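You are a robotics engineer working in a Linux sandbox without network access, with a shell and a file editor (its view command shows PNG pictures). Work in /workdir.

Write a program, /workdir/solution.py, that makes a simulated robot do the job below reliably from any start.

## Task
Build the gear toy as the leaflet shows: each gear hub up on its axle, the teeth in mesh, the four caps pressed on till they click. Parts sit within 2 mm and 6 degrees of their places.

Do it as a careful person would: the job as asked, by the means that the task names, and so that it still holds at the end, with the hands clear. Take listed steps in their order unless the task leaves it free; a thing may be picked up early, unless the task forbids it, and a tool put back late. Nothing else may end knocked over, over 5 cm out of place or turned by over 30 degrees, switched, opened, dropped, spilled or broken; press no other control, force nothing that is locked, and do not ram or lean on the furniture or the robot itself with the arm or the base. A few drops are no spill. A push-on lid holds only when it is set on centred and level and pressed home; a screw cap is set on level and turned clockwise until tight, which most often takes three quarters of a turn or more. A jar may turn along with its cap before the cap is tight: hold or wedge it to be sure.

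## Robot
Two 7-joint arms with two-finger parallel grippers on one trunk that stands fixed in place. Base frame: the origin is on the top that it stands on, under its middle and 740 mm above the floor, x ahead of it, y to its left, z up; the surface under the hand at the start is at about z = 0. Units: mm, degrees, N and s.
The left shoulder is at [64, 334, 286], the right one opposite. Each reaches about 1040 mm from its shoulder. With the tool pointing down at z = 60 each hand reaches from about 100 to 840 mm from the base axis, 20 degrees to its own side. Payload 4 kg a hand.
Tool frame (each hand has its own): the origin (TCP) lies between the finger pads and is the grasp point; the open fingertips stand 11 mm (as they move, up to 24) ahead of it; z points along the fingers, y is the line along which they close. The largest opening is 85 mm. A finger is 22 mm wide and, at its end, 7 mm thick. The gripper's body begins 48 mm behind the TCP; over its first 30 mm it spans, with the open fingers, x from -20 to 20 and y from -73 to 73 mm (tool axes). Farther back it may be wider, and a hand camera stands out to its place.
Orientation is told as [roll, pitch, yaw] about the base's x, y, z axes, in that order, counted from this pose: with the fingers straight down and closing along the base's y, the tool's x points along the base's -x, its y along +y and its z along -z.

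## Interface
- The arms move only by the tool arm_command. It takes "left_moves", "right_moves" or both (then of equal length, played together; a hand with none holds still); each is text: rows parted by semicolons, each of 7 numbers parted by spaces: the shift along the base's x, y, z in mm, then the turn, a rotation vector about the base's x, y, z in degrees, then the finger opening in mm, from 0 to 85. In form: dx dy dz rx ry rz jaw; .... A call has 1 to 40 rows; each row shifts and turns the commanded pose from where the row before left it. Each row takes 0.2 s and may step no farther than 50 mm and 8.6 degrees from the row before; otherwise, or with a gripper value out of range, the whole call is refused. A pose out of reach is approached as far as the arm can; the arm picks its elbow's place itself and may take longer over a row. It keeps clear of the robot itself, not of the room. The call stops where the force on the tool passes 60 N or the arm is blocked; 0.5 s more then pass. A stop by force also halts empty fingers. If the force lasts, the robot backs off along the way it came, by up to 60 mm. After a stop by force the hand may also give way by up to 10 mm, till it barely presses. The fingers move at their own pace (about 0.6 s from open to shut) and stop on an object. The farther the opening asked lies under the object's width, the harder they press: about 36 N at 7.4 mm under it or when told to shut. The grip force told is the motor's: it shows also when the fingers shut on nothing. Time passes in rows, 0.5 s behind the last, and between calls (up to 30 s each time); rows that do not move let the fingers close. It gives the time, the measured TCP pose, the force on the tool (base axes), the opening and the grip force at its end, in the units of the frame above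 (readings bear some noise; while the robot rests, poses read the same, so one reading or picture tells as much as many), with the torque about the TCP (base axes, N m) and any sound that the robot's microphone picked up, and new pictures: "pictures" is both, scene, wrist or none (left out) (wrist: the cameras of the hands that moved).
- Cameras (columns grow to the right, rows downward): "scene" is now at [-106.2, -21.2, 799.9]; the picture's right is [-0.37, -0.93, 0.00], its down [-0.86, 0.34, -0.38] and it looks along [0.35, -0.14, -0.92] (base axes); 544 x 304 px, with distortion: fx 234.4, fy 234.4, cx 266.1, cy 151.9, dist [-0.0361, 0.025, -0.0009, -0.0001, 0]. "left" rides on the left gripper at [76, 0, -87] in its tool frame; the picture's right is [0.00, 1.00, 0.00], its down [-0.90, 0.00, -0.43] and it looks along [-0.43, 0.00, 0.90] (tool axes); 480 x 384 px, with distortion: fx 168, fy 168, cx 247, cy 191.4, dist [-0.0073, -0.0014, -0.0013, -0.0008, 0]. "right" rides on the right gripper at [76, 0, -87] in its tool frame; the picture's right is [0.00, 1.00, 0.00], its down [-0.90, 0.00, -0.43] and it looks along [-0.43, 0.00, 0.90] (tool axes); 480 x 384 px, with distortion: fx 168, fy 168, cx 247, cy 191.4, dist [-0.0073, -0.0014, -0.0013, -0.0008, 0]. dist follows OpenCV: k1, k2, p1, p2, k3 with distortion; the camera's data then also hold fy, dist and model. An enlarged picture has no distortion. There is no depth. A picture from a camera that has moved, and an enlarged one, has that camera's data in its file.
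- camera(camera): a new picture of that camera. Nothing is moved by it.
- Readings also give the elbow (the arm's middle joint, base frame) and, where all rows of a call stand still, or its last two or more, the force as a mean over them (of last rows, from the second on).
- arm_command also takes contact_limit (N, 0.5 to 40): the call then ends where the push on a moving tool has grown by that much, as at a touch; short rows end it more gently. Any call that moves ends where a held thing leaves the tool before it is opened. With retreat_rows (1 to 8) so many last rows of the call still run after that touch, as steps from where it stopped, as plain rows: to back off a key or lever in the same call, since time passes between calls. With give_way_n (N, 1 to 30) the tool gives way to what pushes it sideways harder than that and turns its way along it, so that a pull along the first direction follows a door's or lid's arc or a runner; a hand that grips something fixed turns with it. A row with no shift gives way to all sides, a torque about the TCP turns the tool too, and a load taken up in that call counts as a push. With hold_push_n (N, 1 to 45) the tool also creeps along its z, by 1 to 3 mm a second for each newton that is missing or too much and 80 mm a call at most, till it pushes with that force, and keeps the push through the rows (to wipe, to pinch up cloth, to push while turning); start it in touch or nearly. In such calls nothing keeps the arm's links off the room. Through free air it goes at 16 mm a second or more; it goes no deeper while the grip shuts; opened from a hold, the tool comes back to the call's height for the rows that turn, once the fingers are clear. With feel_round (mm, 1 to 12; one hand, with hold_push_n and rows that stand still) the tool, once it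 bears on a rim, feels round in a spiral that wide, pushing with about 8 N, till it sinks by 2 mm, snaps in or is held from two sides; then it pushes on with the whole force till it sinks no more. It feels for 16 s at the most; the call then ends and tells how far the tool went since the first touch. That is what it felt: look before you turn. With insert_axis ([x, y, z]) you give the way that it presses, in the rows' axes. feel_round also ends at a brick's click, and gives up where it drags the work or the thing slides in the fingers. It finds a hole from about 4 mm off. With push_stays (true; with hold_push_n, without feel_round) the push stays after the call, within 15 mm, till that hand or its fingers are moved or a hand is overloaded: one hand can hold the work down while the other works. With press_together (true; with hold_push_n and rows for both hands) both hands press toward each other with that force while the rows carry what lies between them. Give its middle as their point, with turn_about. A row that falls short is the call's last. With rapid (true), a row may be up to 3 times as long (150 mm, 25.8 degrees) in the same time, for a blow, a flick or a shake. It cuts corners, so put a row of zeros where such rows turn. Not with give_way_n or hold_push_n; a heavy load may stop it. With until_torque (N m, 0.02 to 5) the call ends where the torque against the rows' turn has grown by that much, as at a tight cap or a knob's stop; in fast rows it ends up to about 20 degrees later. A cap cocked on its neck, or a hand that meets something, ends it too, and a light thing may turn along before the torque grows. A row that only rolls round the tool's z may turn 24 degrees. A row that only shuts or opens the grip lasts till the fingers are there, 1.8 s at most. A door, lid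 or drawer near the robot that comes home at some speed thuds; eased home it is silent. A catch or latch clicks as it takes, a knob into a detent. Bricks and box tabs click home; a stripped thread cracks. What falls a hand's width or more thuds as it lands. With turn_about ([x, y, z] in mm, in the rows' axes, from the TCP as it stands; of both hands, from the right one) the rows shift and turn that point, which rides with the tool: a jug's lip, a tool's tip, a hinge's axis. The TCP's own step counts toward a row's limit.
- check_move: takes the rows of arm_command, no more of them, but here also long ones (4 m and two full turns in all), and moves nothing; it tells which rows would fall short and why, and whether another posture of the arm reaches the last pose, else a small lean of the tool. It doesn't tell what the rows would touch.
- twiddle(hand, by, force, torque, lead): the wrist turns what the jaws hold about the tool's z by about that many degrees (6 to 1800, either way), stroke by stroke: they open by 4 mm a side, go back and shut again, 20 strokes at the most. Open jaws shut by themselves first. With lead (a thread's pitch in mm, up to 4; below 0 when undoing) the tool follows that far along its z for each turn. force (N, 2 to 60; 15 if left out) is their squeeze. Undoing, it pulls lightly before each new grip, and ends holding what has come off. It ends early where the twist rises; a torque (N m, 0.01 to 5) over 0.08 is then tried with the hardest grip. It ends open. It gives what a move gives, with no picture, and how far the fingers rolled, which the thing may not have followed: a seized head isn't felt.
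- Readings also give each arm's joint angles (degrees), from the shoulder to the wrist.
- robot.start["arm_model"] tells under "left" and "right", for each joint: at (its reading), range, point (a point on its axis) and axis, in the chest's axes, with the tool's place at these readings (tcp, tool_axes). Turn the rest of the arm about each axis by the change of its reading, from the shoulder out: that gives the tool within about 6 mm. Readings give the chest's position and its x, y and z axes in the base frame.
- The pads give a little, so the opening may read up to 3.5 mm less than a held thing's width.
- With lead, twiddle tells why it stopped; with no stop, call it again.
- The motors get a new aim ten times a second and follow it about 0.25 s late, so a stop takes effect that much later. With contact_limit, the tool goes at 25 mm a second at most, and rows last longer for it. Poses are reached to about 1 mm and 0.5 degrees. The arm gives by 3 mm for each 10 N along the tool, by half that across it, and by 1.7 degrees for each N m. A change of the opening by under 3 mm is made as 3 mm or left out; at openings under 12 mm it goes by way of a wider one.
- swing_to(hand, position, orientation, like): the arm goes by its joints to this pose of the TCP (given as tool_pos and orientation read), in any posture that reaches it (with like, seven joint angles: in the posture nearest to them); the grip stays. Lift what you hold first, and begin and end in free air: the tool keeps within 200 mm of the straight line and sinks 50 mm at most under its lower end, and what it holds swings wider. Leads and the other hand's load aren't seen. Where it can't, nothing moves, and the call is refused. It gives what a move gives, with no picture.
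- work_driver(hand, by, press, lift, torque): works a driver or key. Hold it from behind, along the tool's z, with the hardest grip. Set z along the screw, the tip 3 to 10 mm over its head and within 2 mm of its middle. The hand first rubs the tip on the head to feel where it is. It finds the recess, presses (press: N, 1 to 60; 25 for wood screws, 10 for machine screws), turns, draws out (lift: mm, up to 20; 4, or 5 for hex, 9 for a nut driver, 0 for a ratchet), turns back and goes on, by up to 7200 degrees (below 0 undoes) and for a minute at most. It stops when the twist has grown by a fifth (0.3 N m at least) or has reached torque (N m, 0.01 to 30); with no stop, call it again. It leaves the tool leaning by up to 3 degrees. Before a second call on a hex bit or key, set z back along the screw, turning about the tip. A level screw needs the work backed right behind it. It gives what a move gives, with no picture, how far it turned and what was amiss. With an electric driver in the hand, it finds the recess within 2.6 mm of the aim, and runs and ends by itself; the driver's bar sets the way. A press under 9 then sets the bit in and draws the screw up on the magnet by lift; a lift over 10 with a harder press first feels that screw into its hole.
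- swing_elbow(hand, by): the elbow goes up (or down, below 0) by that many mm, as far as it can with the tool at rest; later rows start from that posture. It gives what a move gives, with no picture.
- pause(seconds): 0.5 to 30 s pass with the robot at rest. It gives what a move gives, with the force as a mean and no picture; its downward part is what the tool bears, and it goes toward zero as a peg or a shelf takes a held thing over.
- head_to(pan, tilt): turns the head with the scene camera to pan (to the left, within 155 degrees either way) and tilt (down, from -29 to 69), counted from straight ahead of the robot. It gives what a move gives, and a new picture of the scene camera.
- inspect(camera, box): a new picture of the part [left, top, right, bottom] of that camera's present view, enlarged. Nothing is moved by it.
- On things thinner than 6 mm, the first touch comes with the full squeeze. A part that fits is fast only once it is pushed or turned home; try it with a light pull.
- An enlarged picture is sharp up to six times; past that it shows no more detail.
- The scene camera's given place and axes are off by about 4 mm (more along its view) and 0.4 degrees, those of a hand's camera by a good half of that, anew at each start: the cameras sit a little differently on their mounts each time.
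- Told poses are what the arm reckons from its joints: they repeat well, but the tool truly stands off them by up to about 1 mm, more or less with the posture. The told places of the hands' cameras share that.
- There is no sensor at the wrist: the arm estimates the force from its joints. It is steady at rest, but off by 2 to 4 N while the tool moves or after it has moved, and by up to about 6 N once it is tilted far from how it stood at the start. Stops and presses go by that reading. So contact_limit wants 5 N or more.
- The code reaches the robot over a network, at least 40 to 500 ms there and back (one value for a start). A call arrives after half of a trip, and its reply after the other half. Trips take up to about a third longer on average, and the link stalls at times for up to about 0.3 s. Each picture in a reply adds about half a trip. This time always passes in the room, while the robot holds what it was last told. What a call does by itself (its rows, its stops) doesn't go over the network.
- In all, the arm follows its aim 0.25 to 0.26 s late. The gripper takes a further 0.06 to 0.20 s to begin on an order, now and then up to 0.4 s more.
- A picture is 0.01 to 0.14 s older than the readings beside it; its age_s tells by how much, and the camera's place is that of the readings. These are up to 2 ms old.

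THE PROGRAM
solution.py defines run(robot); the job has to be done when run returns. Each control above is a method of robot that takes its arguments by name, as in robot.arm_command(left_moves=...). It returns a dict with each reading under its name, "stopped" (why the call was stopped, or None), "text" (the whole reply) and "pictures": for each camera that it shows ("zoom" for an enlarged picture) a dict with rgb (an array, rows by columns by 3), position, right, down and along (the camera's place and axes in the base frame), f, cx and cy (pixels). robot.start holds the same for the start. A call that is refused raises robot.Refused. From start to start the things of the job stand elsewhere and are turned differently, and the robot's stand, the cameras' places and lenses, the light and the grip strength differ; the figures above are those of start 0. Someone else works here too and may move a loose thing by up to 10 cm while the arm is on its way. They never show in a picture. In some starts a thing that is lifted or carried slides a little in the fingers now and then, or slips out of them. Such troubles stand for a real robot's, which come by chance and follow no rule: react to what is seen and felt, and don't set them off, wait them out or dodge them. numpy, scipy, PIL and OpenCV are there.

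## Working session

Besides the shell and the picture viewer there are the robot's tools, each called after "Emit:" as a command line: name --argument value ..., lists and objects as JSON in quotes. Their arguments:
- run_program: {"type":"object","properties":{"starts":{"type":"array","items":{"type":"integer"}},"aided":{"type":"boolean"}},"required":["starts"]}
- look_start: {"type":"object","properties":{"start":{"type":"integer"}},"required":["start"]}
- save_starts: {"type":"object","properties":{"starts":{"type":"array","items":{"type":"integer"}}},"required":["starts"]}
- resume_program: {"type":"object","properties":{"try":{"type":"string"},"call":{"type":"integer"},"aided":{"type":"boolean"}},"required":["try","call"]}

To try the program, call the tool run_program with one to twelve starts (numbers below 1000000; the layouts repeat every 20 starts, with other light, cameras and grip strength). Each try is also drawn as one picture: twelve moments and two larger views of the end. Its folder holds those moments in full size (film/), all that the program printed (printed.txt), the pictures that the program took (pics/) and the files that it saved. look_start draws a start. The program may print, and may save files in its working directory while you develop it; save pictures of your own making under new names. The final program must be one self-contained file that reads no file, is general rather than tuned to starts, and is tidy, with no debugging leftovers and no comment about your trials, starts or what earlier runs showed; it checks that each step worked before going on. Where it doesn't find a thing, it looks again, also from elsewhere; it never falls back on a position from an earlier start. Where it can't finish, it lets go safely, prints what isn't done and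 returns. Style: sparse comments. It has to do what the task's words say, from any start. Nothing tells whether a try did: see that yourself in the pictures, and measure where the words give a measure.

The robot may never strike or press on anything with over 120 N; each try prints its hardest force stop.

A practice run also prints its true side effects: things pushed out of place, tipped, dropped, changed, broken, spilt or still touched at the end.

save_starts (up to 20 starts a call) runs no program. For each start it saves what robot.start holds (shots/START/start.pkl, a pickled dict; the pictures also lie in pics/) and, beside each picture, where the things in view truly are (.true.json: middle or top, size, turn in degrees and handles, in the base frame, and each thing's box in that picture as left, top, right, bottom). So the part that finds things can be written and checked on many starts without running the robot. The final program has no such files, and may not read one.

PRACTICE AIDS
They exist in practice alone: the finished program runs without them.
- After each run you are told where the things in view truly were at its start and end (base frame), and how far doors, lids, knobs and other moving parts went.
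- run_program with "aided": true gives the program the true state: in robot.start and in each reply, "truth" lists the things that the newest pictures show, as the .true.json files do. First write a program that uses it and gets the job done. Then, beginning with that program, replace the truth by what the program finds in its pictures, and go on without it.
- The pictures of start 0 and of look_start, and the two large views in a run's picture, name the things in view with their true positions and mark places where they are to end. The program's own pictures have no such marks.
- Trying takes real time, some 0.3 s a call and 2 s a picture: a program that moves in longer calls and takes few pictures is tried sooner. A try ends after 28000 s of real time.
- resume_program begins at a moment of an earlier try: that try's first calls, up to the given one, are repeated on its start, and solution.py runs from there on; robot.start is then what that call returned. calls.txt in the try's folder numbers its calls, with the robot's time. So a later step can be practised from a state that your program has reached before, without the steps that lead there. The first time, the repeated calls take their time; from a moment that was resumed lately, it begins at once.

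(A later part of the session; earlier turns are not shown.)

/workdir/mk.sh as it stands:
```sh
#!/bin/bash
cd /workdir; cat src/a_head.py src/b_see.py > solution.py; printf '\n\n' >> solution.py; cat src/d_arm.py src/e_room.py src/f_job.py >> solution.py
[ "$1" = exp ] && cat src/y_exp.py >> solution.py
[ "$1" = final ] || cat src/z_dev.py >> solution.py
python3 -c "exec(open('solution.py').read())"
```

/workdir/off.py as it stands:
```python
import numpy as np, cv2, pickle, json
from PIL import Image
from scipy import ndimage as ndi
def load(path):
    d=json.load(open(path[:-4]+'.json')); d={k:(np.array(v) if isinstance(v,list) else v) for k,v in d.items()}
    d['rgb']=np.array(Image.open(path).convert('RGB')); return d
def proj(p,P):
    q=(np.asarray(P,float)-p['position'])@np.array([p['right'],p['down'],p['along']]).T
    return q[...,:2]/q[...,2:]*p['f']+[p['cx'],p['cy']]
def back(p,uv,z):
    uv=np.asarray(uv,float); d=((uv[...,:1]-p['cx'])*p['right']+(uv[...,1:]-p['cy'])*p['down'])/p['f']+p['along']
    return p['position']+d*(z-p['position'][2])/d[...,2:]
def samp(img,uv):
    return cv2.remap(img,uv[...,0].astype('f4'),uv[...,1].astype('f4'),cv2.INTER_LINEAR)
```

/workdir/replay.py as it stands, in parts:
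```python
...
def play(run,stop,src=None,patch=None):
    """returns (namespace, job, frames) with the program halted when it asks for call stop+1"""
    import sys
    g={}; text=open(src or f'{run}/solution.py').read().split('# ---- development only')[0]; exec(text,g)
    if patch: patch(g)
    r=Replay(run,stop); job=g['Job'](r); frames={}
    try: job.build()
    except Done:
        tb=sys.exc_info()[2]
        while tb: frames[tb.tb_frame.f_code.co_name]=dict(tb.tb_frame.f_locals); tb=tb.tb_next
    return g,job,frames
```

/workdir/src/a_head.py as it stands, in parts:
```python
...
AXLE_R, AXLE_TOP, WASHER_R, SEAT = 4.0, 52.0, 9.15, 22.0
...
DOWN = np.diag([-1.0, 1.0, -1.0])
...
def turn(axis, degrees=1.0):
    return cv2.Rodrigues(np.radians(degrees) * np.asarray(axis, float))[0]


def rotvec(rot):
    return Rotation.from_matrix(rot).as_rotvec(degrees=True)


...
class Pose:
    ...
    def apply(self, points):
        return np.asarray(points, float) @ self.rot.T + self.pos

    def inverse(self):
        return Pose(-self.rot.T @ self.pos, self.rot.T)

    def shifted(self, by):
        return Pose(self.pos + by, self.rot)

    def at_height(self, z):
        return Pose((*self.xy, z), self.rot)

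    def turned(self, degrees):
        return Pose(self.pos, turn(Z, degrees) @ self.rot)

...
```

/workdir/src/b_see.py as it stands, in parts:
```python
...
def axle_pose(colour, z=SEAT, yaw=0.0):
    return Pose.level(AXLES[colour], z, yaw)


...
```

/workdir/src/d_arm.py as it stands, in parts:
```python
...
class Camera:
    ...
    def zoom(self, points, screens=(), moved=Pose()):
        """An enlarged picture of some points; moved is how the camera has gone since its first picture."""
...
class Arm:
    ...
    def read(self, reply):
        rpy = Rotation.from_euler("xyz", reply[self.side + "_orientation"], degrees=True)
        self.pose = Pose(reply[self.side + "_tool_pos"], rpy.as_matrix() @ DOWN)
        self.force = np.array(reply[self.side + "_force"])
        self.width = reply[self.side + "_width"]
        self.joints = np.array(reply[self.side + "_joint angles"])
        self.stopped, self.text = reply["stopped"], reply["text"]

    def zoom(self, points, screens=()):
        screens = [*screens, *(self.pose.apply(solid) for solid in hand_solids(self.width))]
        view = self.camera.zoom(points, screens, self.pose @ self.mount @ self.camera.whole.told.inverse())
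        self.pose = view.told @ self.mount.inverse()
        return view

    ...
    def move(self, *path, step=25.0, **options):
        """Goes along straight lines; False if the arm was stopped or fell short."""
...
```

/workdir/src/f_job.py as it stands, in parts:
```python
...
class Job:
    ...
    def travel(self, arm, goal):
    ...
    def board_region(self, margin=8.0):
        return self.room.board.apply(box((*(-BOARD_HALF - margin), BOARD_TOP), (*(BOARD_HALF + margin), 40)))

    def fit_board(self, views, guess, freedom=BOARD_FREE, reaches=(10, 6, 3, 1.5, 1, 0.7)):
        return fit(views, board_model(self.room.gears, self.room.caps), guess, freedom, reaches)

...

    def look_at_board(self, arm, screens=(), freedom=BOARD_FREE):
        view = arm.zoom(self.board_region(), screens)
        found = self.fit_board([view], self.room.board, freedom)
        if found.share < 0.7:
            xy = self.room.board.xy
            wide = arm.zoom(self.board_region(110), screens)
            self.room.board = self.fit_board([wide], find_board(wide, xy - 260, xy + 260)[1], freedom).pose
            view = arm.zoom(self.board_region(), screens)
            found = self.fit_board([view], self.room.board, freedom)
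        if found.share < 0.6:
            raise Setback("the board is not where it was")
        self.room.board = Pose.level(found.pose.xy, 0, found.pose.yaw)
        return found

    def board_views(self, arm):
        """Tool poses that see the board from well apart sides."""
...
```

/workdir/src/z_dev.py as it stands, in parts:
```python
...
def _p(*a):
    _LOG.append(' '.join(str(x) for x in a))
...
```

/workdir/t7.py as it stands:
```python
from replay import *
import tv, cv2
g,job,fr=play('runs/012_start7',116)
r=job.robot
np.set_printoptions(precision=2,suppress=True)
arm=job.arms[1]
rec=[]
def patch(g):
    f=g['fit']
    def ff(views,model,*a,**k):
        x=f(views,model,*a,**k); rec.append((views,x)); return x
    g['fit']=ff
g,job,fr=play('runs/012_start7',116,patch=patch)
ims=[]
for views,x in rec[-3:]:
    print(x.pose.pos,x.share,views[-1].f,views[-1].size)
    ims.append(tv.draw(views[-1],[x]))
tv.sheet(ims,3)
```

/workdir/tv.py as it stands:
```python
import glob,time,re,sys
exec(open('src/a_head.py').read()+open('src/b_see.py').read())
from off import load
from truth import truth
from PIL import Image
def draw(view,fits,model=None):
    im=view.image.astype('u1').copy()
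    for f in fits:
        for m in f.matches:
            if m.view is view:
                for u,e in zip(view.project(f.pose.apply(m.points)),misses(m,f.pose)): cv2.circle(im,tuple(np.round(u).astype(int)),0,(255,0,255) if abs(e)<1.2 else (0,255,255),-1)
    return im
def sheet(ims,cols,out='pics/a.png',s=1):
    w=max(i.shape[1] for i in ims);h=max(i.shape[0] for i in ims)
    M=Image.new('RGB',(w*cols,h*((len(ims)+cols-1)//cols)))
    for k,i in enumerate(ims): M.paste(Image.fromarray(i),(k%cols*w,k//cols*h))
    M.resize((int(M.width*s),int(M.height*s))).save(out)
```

View /workdir/pics/a.png

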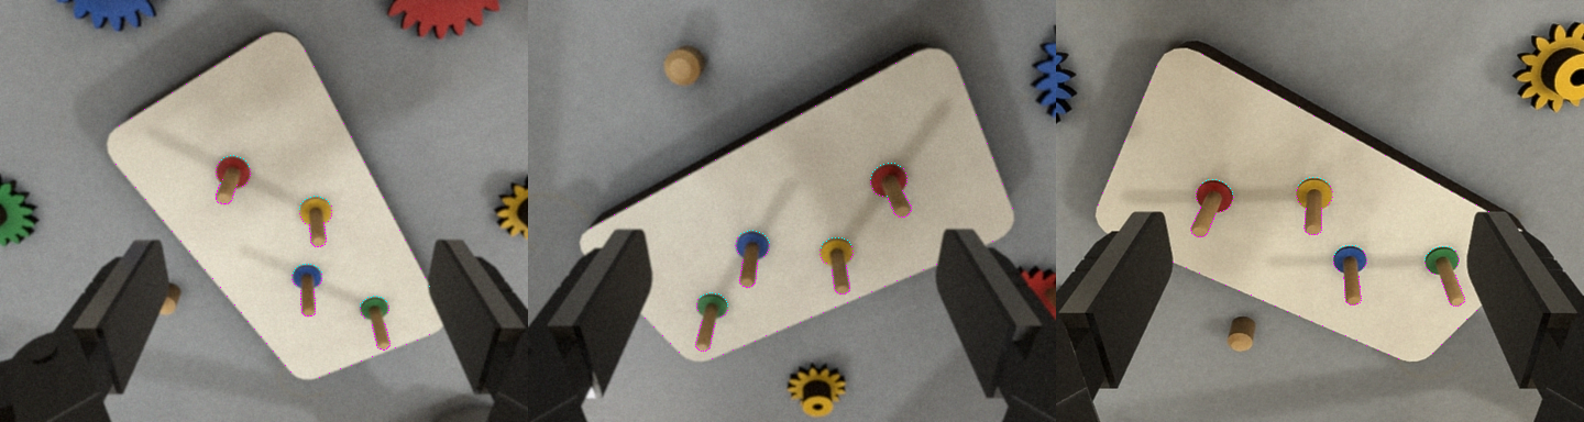

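```bash
cd /workdir && sed -i "s/g={}; text=/g={'_p':lambda *a:0,'_s':str}; text=/" replay.py && sed -i '3,4d;6d' t7.py && python3 t7.py
```

```text
[369.6   75.16  67.81] 0.9782608695652174 835.4 [480 384]
[366.99 102.09   0.45] 0.9523809523809523 230.2 [480 384]
[367.02 102.12   0.3 ] 0.96398891966759 393.8 [480 384]
```

View /workdir/pics/a.png

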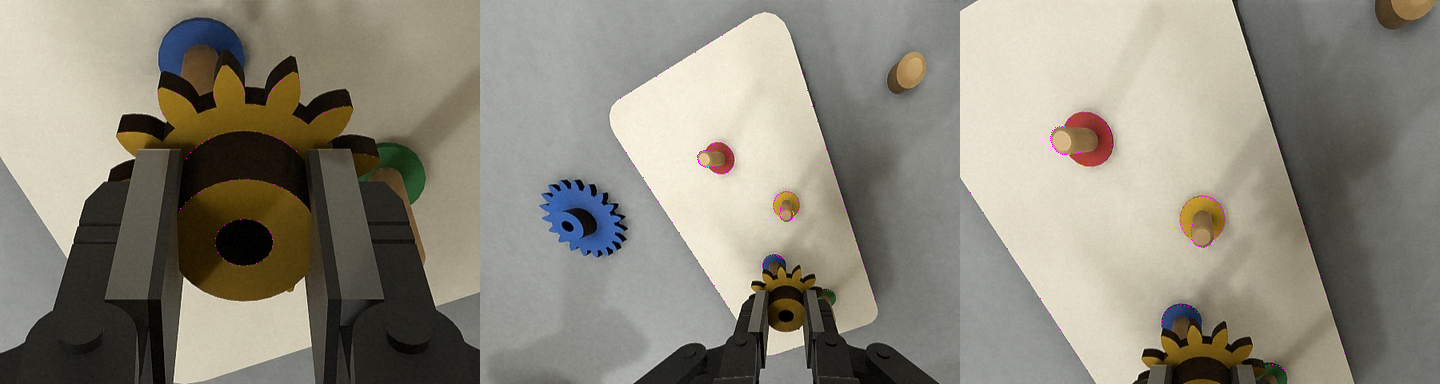

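```bash
cd /workdir && cat > src/y_exp.py <<'EOF'


def _fit_part(self, kind, colour):
    arm = self.arms[1]
    base = self.board_views(arm)[1].at_height(105)
    self.travel(arm, base)
    board = self.room.board
    ref = Pose((board @ axle_pose('yellow', AXLE_TOP)).pos, base.rot)
    def look(tag):
        view = arm.zoom(self.board_region())
        f = self.fit_board([view], board, (15, 15, 8, 0.6, 0.6, 6), (3, 1.5, 1, .7))
        _p('EXP', tag, base.inverse().apply(arm.pose.pos), base.rot.T @ rotvec(arm.pose.rot @ base.rot.T), '|', ref.inverse().apply((f.pose @ axle_pose('yellow', AXLE_TOP)).pos), base.rot.T @ rotvec(f.pose.rot @ board.rot.T), round(f.share, 2))
    for way in (X, Y, -Z):
        for d in (0, 15, 30, 45, 30, 15, 0, -15, -30):
            if way[2] and d < -15: continue
            arm.move(base.shifted(base.rot @ way * d)); look(d)
    for d in (0, 10, 20, 10, 0, -10):
        arm.move(base.turned(d)); look(d)
    _left.pop(0)
_left = [('yellow', 'yellow')]
Job.fit_part = _fit_part
Job.todo = lambda self: _left
EOF
./mk.sh exp
```

```text
(no output)
```

Emit:
run_program --starts '[7]'

```text
start 7: the program ran to its end; ended at 149 s after 108 calls; force stops 0; side effects: none; picture: runs/013_start7/film.png
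truly, at the start (base frame, mm): gear board middle [366.0, 103.0, 26.0], turned -91.0 degrees; red gear middle [229.0, -46.0, 17.0], turned 178.0 degrees; yellow gear middle [492.0, -161.0, 10.0], turned -145.0 degrees; blue gear middle [235.0, 173.0, 10.0], turned 94.0 degrees; green gear middle [336.0, 309.0, 10.0], turned -170.0 degrees; axle cap middle [384.0, 443.0, 9.0], turned 85.0 degrees; axle cap middle [229.0, 294.0, 9.0], turned -78.0 degrees; axle cap middle [488.0, 156.0, 9.0], turned 114.0 degrees; axle cap middle [330.0, -205.0, 9.0], turned -91.0 degrees; leaflet middle [629.0, 100.0, 133.0], turned -90.0 degrees; top plate middle [375.0, 585.0, 24.0], turned -86.0 degrees
truly, at the end (base frame, mm): gear board middle [366.0, 103.0, 26.0], turned -91.0 degrees; red gear middle [229.0, -46.0, 17.0], turned 178.0 degrees; yellow gear middle [492.0, -161.0, 10.0], turned -145.0 degrees; blue gear middle [235.0, 173.0, 10.0], turned 94.0 degrees; green gear middle [336.0, 309.0, 10.0], turned -170.0 degrees; axle cap middle [384.0, 443.0, 9.0], turned 85.0 degrees; axle cap middle [229.0, 294.0, 9.0], turned -78.0 degrees; axle cap middle [488.0, 156.0, 9.0], turned 114.0 degrees; lantern rib middle [410.0, 723.0, 75.0], turned -90.0 degrees; lantern rib middle [365.0, 723.0, 75.0], turned -90.0 degrees; top plate middle [375.0, 585.0, 24.0], turned -86.0 degrees; white base middle [311.0, -775.0, 18.0], turned -92.0 degrees; white base middle [219.0, -775.0, 18.0], turned -88.0 degrees
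left to do []
calls 108 time 148.8 cpu 6
```

```bash
cd /workdir && grep -E "EXP|< calib" runs/013_start7/trace.txt | sed 's/^ *EXP //; s/  */ /g'
```

```text
 < calibrate [-2.43 2.08 0.5 ] [0.09 0. 0.11]
 < calibrate [-0.54 -0.23 -1.74] [0.17 0.03 0.03]
0 [-0.02 1.71 0.27] [-0.13 -0.12 0.14] | [-0.04 -0.24 0.29] [0.07 0.04 0.01] 0.99
15 [14.15 1.77 -0.2 ] [-0.11 -0.18 0.13] | [-0.07 -0.05 -0.1 ] [ 0.08 0.02 -0.01] 1.0
30 [30.02 1.76 -0.15] [-0.1 -0.14 0.13] | [-0.02 -0.09 0.01] [ 0.12 0.07 -0.02] 1.0
45 [44.68 2.03 0.31] [-0.11 -0.17 0.15] | [-0.2 -0.24 0. ] [0.06 0.09 0. ] 0.99
30 [29.82 2.16 -0.11] [-0.12 -0.11 0.13] | [ 0.04 -0.21 0.28] [ 0.06 0.05 -0.02] 1.0
15 [15.12 1.68 -0.63] [-0.1 -0.13 0.14] | [ 0.06 -0.22 0.06] [0.07 0.01 0. ] 1.0
0 [ 0.11 2.01 -0.27] [-0.14 -0.08 0.15] | [ 0. -0.01 0.09] [0.06 0.02 0.02] 0.99
-15 [-14.97 1.93 0.01] [-0.13 -0.09 0.14] | [ 0.07 -0.18 0.33] [ 0.08 0. -0. ] 0.99
-30 [-30.02 1.7 -0.41] [-0.13 -0.11 0.15] | [ 0.03 -0.3 0.06] [0.09 0.02 0.02] 0.99
0 [-0.03 1.4 -0.1 ] [-0.11 -0.18 0.14] | [ 0.06 -0.41 0.02] [0.07 0.03 0.02] 0.99
15 [ 0.43 16.87 0.26] [-0.1 -0.13 0.14] | [ 0.09 -0.2 -0.1 ] [ 0.11 0.02 -0.01] 1.0
30 [-0.23 32.11 -0.15] [-0.09 -0.14 0.15] | [-0.02 -0.03 0.08] [ 0.11 0.01 -0.03] 0.99
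45 [-0.14 46.91 0.36] [-0.12 -0.13 0.14] | [-0.02 0.13 0.1 ] [ 0.12 0.02 -0.02] 1.0
30 [-0.41 31.68 0.54] [-0.13 -0.15 0.15] | [ 0. -0.24 0.11] [ 0.1 0. -0.02] 0.99
15 [-0.72 17.13 0.37] [-0.14 -0.13 0.14] | [-0.36 -0.12 0.17] [ 0.09 0. -0.02] 1.0
0 [-0.3 2.36 -0.59] [-0.14 -0.09 0.14] | [-0.17 -0.11 -0.01] [0.07 0. 0.01] 0.99
-15 [ -0.17 -13.57 -0.12] [-0.12 -0.11 0.14] | [ 0.02 -0.35 0.01] [0.06 0.04 0.01] 0.99
-30 [ 0.07 -27.82 -0.11] [-0.11 -0.11 0.16] | [-0.05 -0.4 -0.02] [0.09 0.09 0.02] 1.0
0 [-0.36 1.98 0.04] [-0.1 -0.15 0.12] | [-0.24 -0.05 0.1 ] [ 0.06 0.01 -0. ] 0.99
15 [ -0.6 1.68 -15.52] [-0.11 -0.12 0.13] | [-0.22 -0.29 0.01] [ 0.08 0.02 -0.02] 0.99
30 [ 0.14 2.17 -29.53] [-0.11 -0.13 0.13] | [-0.03 -0.16 0.22] [ 0.07 0.03 -0.02] 0.99
45 [ -0.25 2.29 -45.12] [-0.1 -0.12 0.12] | [ 0.07 -0.02 0.16] [ 0.09 0.03 -0.03] 0.99
30 [ 0.07 1.94 -29.78] [-0.11 -0.16 0.14] | [-0.06 -0.35 -0.04] [ 0.07 0.02 -0.01] 0.99
15 [ -0.46 1.8 -14.97] [-0.11 -0.15 0.14] | [-0.28 -0.12 0.12] [ 0.08 0.03 -0.01] 0.99
0 [-0.36 1.75 0.45] [-0.11 -0.14 0.13] | [-0.1 -0.33 0.19] [0.09 0.01 0.01] 0.99
-15 [-0.36 1.73 15.45] [-0.1 -0.14 0.14] | [-0.12 -0.19 0.25] [0.1 0.03 0.02] 1.0
0 [0.01 1.77 0.06] [-0.11 -0.13 0.14] | [-0.08 -0.17 0.22] [0.07 0.01 0.01] 0.99
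10 [ 0.25 1.5 -0.13] [-0.17 -0.11 -9.73] | [ 0.01 -0.27 -0.08] [0.06 0.04 0. ] 0.99
20 [0.14 1.99 0.21] [ -0.23 -0.05 -19.85] | [-0.34 -0.2 0.2 ] [0.05 0.07 0.01] 0.99
10 [-0.08 1.83 0.28] [-0.19 -0.1 -9.88] | [-0.16 -0.06 -0.01] [0.04 0.02 0. ] 1.0
0 [-0.36 1.71 -0.22] [-0.13 -0.19 -0.02] | [-0.15 -0.32 0.16] [0.07 0.04 0.01] 0.99
-10 [-0.36 1.92 0.12] [-0.09 -0.24 9.93] | [ 0.04 -0.14 -0. ] [0.09 0.03 0. ] 1.0
```

```bash
cd /workdir && cat > t8.py <<'EOF'
import pickle,sys
exec(open('src/a_head.py').read())
np.set_printoptions(precision=2,suppress=True)
def P(r,s): return Pose(r[s+'_tool_pos'],Rotation.from_euler('xyz',r[s+'_orientation'],degrees=True).as_matrix()@DOWN)
def C(p): return Pose(p['position'],np.array([p['right'],p['down'],p['along']]).T)
for run in ('013_start7','012_start4','012_start3'):
    rec=pickle.load(open(f'runs/{run}/rec.pkl','rb'))
    st=rec[0][2]
    for s in('left','right'):
        m=P(st,s).inverse()@C(st['pictures'][s]); print(run,s,'start',m.pos,rotvec(m.rot),st[s+'_tool_pos'],st[s+'_orientation'])
        last=st; out=[]
        for n,k,r in rec[1:]:
            if isinstance(r,str): continue
            if s+'_tool_pos' in r: last=r
            if n=='inspect' and k['camera']==s:
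                m=P(last,s).inverse()@C(r['pictures']['zoom']); out.append(np.r_[m.pos,rotvec(m.rot)])
        if out: print('   later',np.mean(out,0),np.std(out,0),len(out))
print([ (n,list(r)) for n,k,r in rec if n=='inspect'][0])
print(rec[2][2]['text'])
EOF
python3 t8.py
```

```text
013_start7 left start [ 74.65   0.97 -87.57] [-20.06 -19.94  88.26] [461.9, 286.1, 267.7] [-0.1, 0.1, 0.4]
   later [ 75.87  -0.31 -87.64 -20.   -19.96  88.27] [1.06 0.8  0.07 0.04 0.03 0.02] 3
013_start7 right start [ 75.14  -0.98 -87.93] [-19.96 -19.91  88.24] [445.1, -115.1, 286.9] [0.1, -0.1, -0.1]
   later [ 75.09   0.9  -87.82 -20.01 -19.95  88.27] [0.32 0.32 0.2  0.03 0.03 0.02] 35
012_start4 left start [ 75.34  -1.01 -87.63] [-19.99 -20.04  88.4 ] [468.3, 274.2, 305.2] [0.1, -0.1, -0.2]
   later [ 76.05   0.67 -87.45 -19.89 -19.96  88.37] [0.53 0.41 0.13 0.06 0.06 0.04] 21
012_start4 right start [ 76.65   0.11 -87.73] [-20.07 -20.04  88.33] [430.4, -162.6, 280.0] [-0.1, -0.1, -0.1]
   later [ 75.62  -0.2  -87.63 -20.   -19.97  88.39] [0.78 0.53 0.21 0.08 0.09 0.03] 39
012_start3 left start [ 75.1   -0.45 -87.3 ] [-19.96 -19.96  88.42] [429.2, 165.8, 278.7] [0.1, 0.0, 0.0]
   later [ 76.39  -0.51 -87.39 -20.06 -20.02  88.41] [0.32 0.22 0.21 0.04 0.03 0.03] 35
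012_start3 right start [ 76.2   -0.55 -87.7 ] [-19.97 -19.88  88.4 ] [507.2, -310.8, 267.4] [-0.1, 0.0, 0.0]
   later [ 75.75   0.68 -87.53 -19.99 -20.05  88.41] [0.46 0.5  0.21 0.06 0.05 0.02] 19
('inspect', ['stopped', 'text', '2.59 times; it has an f, cx and cy of its own', 'pictures'])
t: 14.6
left_tool_pos: [404.2, 570.9, 339.9]
left_orientation: [0.0, 0.0, -55.1]
left_force: [-0.4, -0.7, 1.2]
left_wrist_torque: [0.21, -0.12, -0.03]
left_width: 85.3
left_finger_force: 0.0
left_joint angles: [-36.3, 15.0, -1.6, 82.8, 0.4, 82.1, -90.1]
left_elbow: [143.8, 398.9, 692.0]
right_tool_pos: [507.2, -310.8, 267.4]
right_orientation: [-0.1, 0.0, 0.0]
right_force: [-0.1, 0.1, 0.0]
right_wrist_torque: [0.02, -0.04, 0.0]
right_width: 85.3
right_finger_force: 0.1
right_joint angles: [-35.7, 34.7, -64.4, 86.5, 31.6, 78.8, 149.0]
right_elbow: [245.9, -473.8, 634.9]
chest position: [0.0, -0.1, 286.0]
chest axes: [[1.0, 0.0, 0.0], [0.0, 1.0, 0.0], [0.0, 0.0, 1.0]]
head pan, tilt: [15.4, 60.0]
```

```bash
cd /workdir && cat > t8.py <<'EOF'
import pickle,sys
exec(open('src/a_head.py').read())
np.set_printoptions(precision=2,suppress=True,linewidth=200)
def P(r,s): return Pose(r[s+'_tool_pos'],Rotation.from_euler('xyz',r[s+'_orientation'],degrees=True).as_matrix()@DOWN)
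def C(p): return Pose(p['position'],np.array([p['right'],p['down'],p['along']]).T)
for run,s,lim in (('013_start7','right',14),('012_start4','right',40)):
    rec=pickle.load(open(f'runs/{run}/rec.pkl','rb'))
    last=rec[0][2]; c=0
    for i,(n,k,r) in enumerate(rec[1:],1):
        if isinstance(r,str): continue
        if s+'_tool_pos' in r: last=r; ln=n
        if n=='inspect' and k['camera']==s and c<lim:
            c+=1; p=P(last,s); cam=C(r['pictures']['zoom']); m=p.inverse()@cam
            print(i,ln[:5],p.pos,round(p.yaw),'tool',m.pos-(76,0,-87.6),'base',p.rot@(m.pos-(76,0,-87.6)))
EOF
python3 t8.py | sed 's/  */ /g'
```

```text
25 arm_c [418.9 73.4 125.2] -30 tool [ 0.66 0.76 -0.3 ] base [ 0.19 -0.98 0.3 ]
28 arm_c [396.3 155.1 124.7] 60 tool [-0.96 1.46 -0.23] base [ 0.79 -1.56 0.23]
31 arm_c [315.1 133.3 124.9] 150 tool [-1.55 -0.66 -0.23] base [ 1. -1.36 0.23]
43 arm_c [396.4 155.2 105.1] 60 tool [-1.18 1.08 0.07] base [ 0.34 -1.56 -0.07]
45 arm_c [403.4 167.3 105. ] 60 tool [-0.91 1.15 -0.43] base [ 0.54 -1.36 0.43]
47 arm_c [411.6 180.9 105.2] 60 tool [-0.97 0.84 -0.23] base [ 0.24 -1.26 0.23]
49 arm_c [419.1 193.7 104.8] 60 tool [-1.09 1.03 -0.13] base [ 0.34 -1.46 0.13]
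51 arm_c [411.8 180.6 105.5] 60 tool [-0.9 0.89 0.2 ] base [ 0.32 -1.23 -0.2 ]
53 arm_c [404.1 167.9 105.7] 60 tool [-0.73 0.79 -0.1 ] base [ 0.32 -1.03 0.1 ]
55 arm_c [396.6 155. 105.3] 60 tool [-0.89 1.11 -0.2 ] base [ 0.52 -1.33 0.2 ]
57 arm_c [389.2 141.8 105.4] 60 tool [-0.82 0.84 0.2 ] base [ 0.32 -1.13 -0.2 ]
59 arm_c [381.2 129.1 105.8] 60 tool [-0.84 1.2 0.2 ] base [ 0.62 -1.33 -0.2 ]
61 arm_c [396.3 155. 104.8] 60 tool [-0.88 0.79 -0.53] base [ 0.24 -1.16 0.53]
63 arm_c [409.9 147.5 104.6] 60 tool [-0.8 0.74 -0.43] base [ 0.24 -1.06 0.43]
28 arm_c [381.7 35.3 125. ] -30 tool [-0.97 0.66 0.14] base [-1.17 -0.08 -0.13]
31 arm_c [360.1 117.3 125. ] 60 tool [-0.76 -0.87 -0.17] base [-1.14 -0.22 0.17]
34 arm_c [277.7 95.9 124.9] 150 tool [ 0.25 -0.56 -0.14] base [-0.5 -0.36 0.13]
47 arm_c [ 220.4 -331.5 124.7] -1 tool [-1.31 -0.06 0.45] base [-1.38 0.07 0.12]
50 arm_c [ 219.8 -328.9 76.6] -1 tool [-1.42 0.14 -0.05] base [-1.28 -0.13 0.62]
53 arm_c [ 219.1 -329. 34.3] -1 tool [-0.99 0.14 0.2 ] base [-0.98 -0.13 0.22]
57 arm_c [ 226.3 -269.5 101.9] 0 tool [-1.36 0.32 0.51] base [-1.46 -0.31 0.09]
391 arm_c [ 356.8 -289.1 115.9] 10 tool [-1.44 -0.03 -0.1 ] base [-1.42 -0.23 0.1 ]
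394 arm_c [ 354.1 -285.9 68.4] 10 tool [-0.69 0.03 -0.03] base [-0.67 -0.15 0.03]
397 arm_c [ 354.5 -286.4 26.3] 10 tool [-0.97 -0.12 -0.33] base [-0.97 -0.05 0.33]
402 arm_c [287.2 43.3 92.9] 54 tool [-1.06 -1.05 -0.2 ] base [-1.47 -0.24 0.2 ]
403 arm_c [287.2 43.3 92.9] 54 tool [-1.06 -1.05 -0.1 ] base [-1.47 -0.24 0.1 ]
404 arm_c [287.2 43.3 92.9] 54 tool [-1.06 -1.05 -0.1 ] base [-1.47 -0.24 0.1 ]
413 arm_c [285.9 43.7 93.5] 54 tool [-0.87 -0.83 0.23] base [-1.18 -0.22 -0.23]
414 arm_c [285.9 43.7 93.5] 54 tool [-0.87 -0.83 0.33] base [-1.18 -0.22 -0.33]
415 arm_c [285.9 43.7 93.5] 54 tool [-0.87 -0.83 0.23] base [-1.18 -0.22 -0.23]
475 arm_c [285.3 43.1 92.6] 54 tool [-0.7 -0.74 0.08] base [-1.01 -0.13 -0.09]
476 arm_c [285.3 43.1 92.6] 54 tool [-0.7 -0.74 0.08] base [-1.01 -0.13 -0.09]
477 arm_c [285.3 43.1 92.6] 54 tool [-0.7 -0.74 0.08] base [-1.01 -0.13 -0.09]
516 arm_c [283.7 41.6 92.5] 55 tool [-0.52 -0.7 0.09] base [-0.87 -0.03 -0.09]
517 arm_c [283.7 41.6 92.5] 55 tool [-0.61 -0.64 0.18] base [-0.87 -0.13 -0.19]
518 arm_c [283.7 41.6 92.5] 55 tool [-0.6 -0.64 0.08] base [-0.87 -0.13 -0.09]
592 arm_c [370.1 177. 91.8] 84 tool [-0.54 -1.15 -0.11] base [-1.2 -0.43 0.11]
601 arm_c [ 414.5 -123.8 123.3] -15 tool [-1.2 0.05 -0.24] base [-1.18 0.26 0.24]
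604 arm_c [ 414.9 -121.9 74.1] -15 tool [-1.15 0.24 0.06] base [-1.18 0.06 -0.06]
607 arm_c [ 414.1 -122.4 32.1] -15 tool [-0.93 0.29 0.06] base [-0.98 -0.04 -0.06]
612 arm_c [446.2 80.2 99.5] -170 tool [ 0.61 0.51 -0.27] base [-0.7 0.39 0.27]
613 arm_c [446.2 80.2 99.5] -170 tool [ 0.61 0.51 -0.27] base [-0.7 0.39 0.27]
614 arm_c [446.2 80.2 99.5] -170 tool [ 0.61 0.51 -0.27] base [-0.7 0.39 0.27]
639 arm_c [447.1 80.3 99.2] -169 tool [ 0.57 0.03 -0.23] base [-0.56 -0.08 0.23]
640 arm_c [447.1 80.3 99.2] -169 tool [ 0.57 0.03 -0.13] base [-0.56 -0.08 0.13]
641 arm_c [447.1 80.3 99.2] -169 tool [ 0.57 0.03 -0.23] base [-0.56 -0.08 0.23]
659 arm_c [445.7 81.4 99. ] -167 tool [ 0.87 0.21 -0.28] base [-0.88 0.01 0.32]
660 arm_c [445.7 81.4 99. ] -167 tool [ 0.87 0.21 -0.38] base [-0.88 0.01 0.42]
661 arm_c [445.7 81.4 99. ] -167 tool [ 0.87 0.21 -0.28] base [-0.88 0.01 0.32]
695 arm_c [445.9 81.4 98.7] -167 tool [ 0.59 0.21 -0.04] base [-0.62 0.07 0.07]
696 arm_c [445.9 81.4 98.7] -167 tool [ 0.59 0.21 -0.04] base [-0.62 0.07 0.07]
697 arm_c [445.9 81.4 98.7] -167 tool [ 0.59 0.21 -0.04] base [-0.62 0.07 0.07]
726 arm_c [431.6 -90.9 99.1] 163 tool [ 0.5 -0.12 0.15] base [-0.52 0.03 -0.13]
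```

```bash
cd /workdir && cat > t8.py <<'EOF'
import pickle,sys,glob
exec(open('src/a_head.py').read())
np.set_printoptions(precision=2,suppress=True,linewidth=200)
def P(r,s): return Pose(r[s+'_tool_pos'],Rotation.from_euler('xyz',r[s+'_orientation'],degrees=True).as_matrix()@DOWN)
def C(p): return Pose(p['position'],np.array([p['right'],p['down'],p['along']]).T)
for run in sorted(glob.glob('runs/012*')):
  rec=pickle.load(open(f'{run}/rec.pkl','rb'))
  for s in ('left','right'):
    last=rec[0][2]; A=[];b=[];R=[];new=True
    for i,(n,k,r) in enumerate(rec[1:],1):
        if isinstance(r,str): continue
        if s+'_tool_pos' in r: last=r; new=True
        if n=='inspect' and k['camera']==s and new:
            new=False; p=P(last,s); cam=C(r['pictures']['zoom']); A.append(np.c_[p.rot,np.eye(3)[:,:2]]); b.append(cam.pos-p.pos); R.append(rotvec((p.inverse()@cam).rot))
    A=np.vstack(A);b=np.concatenate(b); x=np.linalg.lstsq(A,b,rcond=None)[0]
    print(run,s,len(R),x,(A@x-b).reshape(-1,3).std(0),np.mean(R,0),np.std(R,0))
# start pictures of all layouts
M=[]
for s in range(20):
    st=pickle.load(open(f'shots/{s}/start.pkl','rb'))
    for side in('left','right'):
        m=P(st,side).inverse()@C(st['pictures'][side]); M.append(np.r_[m.pos,rotvec(m.rot)])
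print(np.mean(M,0),np.std(M,0))
EOF
python3 t8.py
```

```text
runs/012_start3 left 19 [ 75.7   -0.09 -87.43   0.71  -0.47] [0.16 0.13 0.19] [-20.05 -20.01  88.4 ] [0.04 0.03 0.03]
runs/012_start3 right 11 [ 75.69  -0.07 -87.6   -0.48  -0.77] [0.17 0.22 0.22] [-19.97 -20.04  88.4 ] [0.08 0.05 0.02]
runs/012_start4 left 11 [ 75.65   0.03 -87.48   0.15  -0.96] [0.24 0.12 0.15] [-19.91 -19.98  88.36] [0.06 0.06 0.04]
runs/012_start4 right 23 [ 75.72   0.02 -87.68  -0.93  -0.03] [0.21 0.15 0.18] [-19.97 -19.95  88.39] [0.09 0.08 0.03]
runs/012_start7 left 3 [ 75.7   -0.17 -87.72   1.13   0.7 ] [0.03 0.04 0.06] [-19.98 -19.96  88.25] [0.04 0.02 0.  ]
runs/012_start7 right 27 [ 75.69   0.02 -87.79   0.52  -1.02] [0.17 0.18 0.16] [-20.   -19.98  88.25] [0.03 0.03 0.03]
[ 75.75  -0.14 -87.57 -20.   -20.01  88.36] [0.77 0.76 0.2  0.06 0.05 0.05]
```

```bash
cd /workdir && grep -E "look_at_board|aim_at_axle =" runs/012_start7/trace.txt | sed 's/^ *//; s/look_at_//; s/(arr[ar,]*)//' | cut -c1-150 | tail -4; cat > t7.py <<'EOF'
from replay import *
import tv, cv2, sys
np.set_printoptions(precision=2,suppress=True)
rec=[]
def patch(g):
    f=g['fit']
    def ff(views,model,*a,**k):
        x=f(views,model,*a,**k); rec.append((views,x,model)); return x
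    g['fit']=ff
g,job,fr=play(sys.argv[1],int(sys.argv[2]),patch=patch)
ims=[]
for views,x,m in rec[-int(sys.argv[3]):]:
    print(x.pose.pos,x.pose.yaw,x.share,views[-1].f,[(len(m.points),m.tried) for m in x.matches])
    ims.append(tv.draw(views[-1],[x]))
tv.sheet(ims,3)
EOF
n=$(grep -E "look_at_board" runs/012_start7/trace.txt | tail -1 | sed 's/^ *#//; s/ .*//'); python3 t7.py runs/012_start7 $((n+2)) 3; python3 -c "
exec(open('src/a_head.py').read())
print(turn([-20,-20.0,88.36]))"
```

```text
#573 > board right  = Fit([366.29 99.90 0.23 y-91.3 r[ 0.07 -0.08]] 0.98 n128)
< aim_at_axle = [361.72 160.56 22.29 y-91.3 r[0. 0.]]
#634 > board right  = Fit([367.02 99.64 0.25 y-91.6 r[ 0.06 -0.07]] 0.94 n129)
< aim_at_axle = [362.75 160.33 22.31 y-91.6 r[0. 0.]]
[370.55 101.42  68.05] -91.11426573662344 0.9763313609467456 594.8 [(165, 169)]
[367.02  99.64   0.25] -91.60180350209374 0.937984496124031 249.7 [(129, 129)]
[366.96  99.72   2.36] -91.68612160160455 0.7772277227722773 1216.8 [(124, 132), (70, 70)]
[[ 2.81167698e-04 -9.02555416e-01 -4.30573619e-01]
 [ 9.99999958e-01  2.81167698e-04  6.36319931e-05]
 [ 6.36319931e-05 -4.30573619e-01  9.02555458e-01]]
```

View /workdir/pics/a.png

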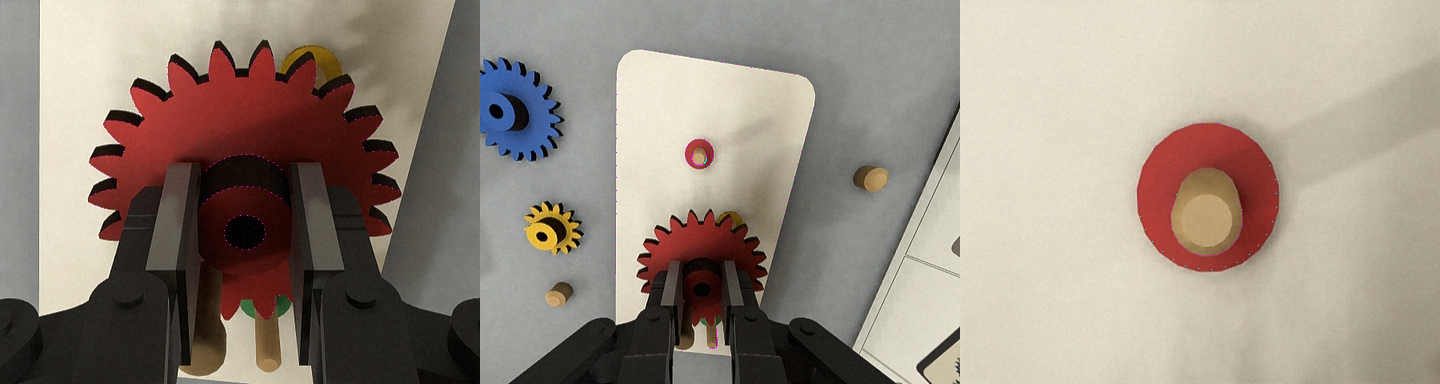

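```bash
cd /workdir && grep -B3 -H "left the tool" runs/0*/trace.txt | sed 's/^runs.//; s/.trace.txt. */ /' | cut -c1-190; grep -B7 -m1 "! the yellow part is not in" runs/011_start4/trace.txt | sed 's/^ *//' | cut -c1-200; grep -B5 -m1 "! the green part is not wh" runs/011_start7/trace.txt | sed 's/^ *//' | cut -c1-200
```

```text
010_start1 #166 > spot right blue[250.00 270.00 0.00 y-8.8 r[0. 0.]] 110 = blue[249.17 270.75 1.99 y-9.2 r[-0.01  0.  ]]
010_start1 #169 > measure right blue[249.17 270.75 1.99 y-9.2 r[-0.01  0.  ]] () = Fit([249.01 269.80 1.17 y-9.1 r[ 0.19 -0.09]] 1.00 n229)
010_start1 #172 > measure right blue[249.01 269.80 1.17 y-9.1 r[ 0.19 -0.09]] (view) = Fit([249.02 269.32 0.55 y-9.2 r[ 0.15 -0.05]] 1.00 n174)
010_start1 #175 t303.9 arm_command STOP stopped in row 4 (right hand): the held thing left the tool; the commanded pose is now the measured one
--
010_start4 < pick = Grasp(-3 right [0.00 0.00 32.00 y80.0 r0.0] True) blue[-0.11 0.00 31.62 y80.2 r0.1]
010_start4 #473 > aim_at_axle right blue
010_start4 #473 > travel right [255.22 96.35 99.62 y-25.6 r0.1]
010_start4 #474 t813.8 swing_to STOP stopped (right hand): the held thing left the tool; the commanded pose is now the measured one
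#122 > measure right yellow[213.40 -328.79 0.80 y-10.4 r[ 0.02 -0.3 ]] (view) = Fit([213.14 -329.11 0.55 y-10.4 r[ 0.01 -0.29]] 1.00 n143)
< pick = Grasp(55 right [6.41 1.13 34.40 y10.0 r24.0] False) yellow[7.91 0.00 33.30 y10.8 r24.2]
#125 > set_down right yellow
#125 > free_spot right yellow = [220.00 -270.00 0.00 y-10.4 r[0. 0.]]
#125 > travel right [226.43 -270.05 101.62 y-0.5 r24.2] 
#126 > look_at_load right = Fit([220.32 -269.64 67.65 y-10.9 r[-0.04  0.11]] 1.00 n111) yellow[9.42 0.27 32.65 y11.3 r24.0]
#128 t287.9 arm_command STOP stopped in row 3 (right hand): contact
! the yellow part is not in the fingers
#162 > pick green[335.72 308.45 0.55 y10.1 r[ 0.03 -0.06]] green
#163 > travel right [403.88 -571.01 340.00 y-125.0 r0.0] 
#165 > travel left [335.69 308.43 122.55 y0.1 r0.1] 
#169 > spot left green[335.72 308.45 0.55 y10.1 r[ 0.03 -0.06]] 110 = green[337.60 310.08 1.16 y10.6 r[ 0.01 -0.01]]
#172 > measure left green[337.60 310.08 1.16 y10.6 r[ 0.01 -0.01]] () = Fit([340.12 307.50 1.16 y15.1 r[ 0.01 -0.01]] 0.00 n204)
! the green part is not where it was
```

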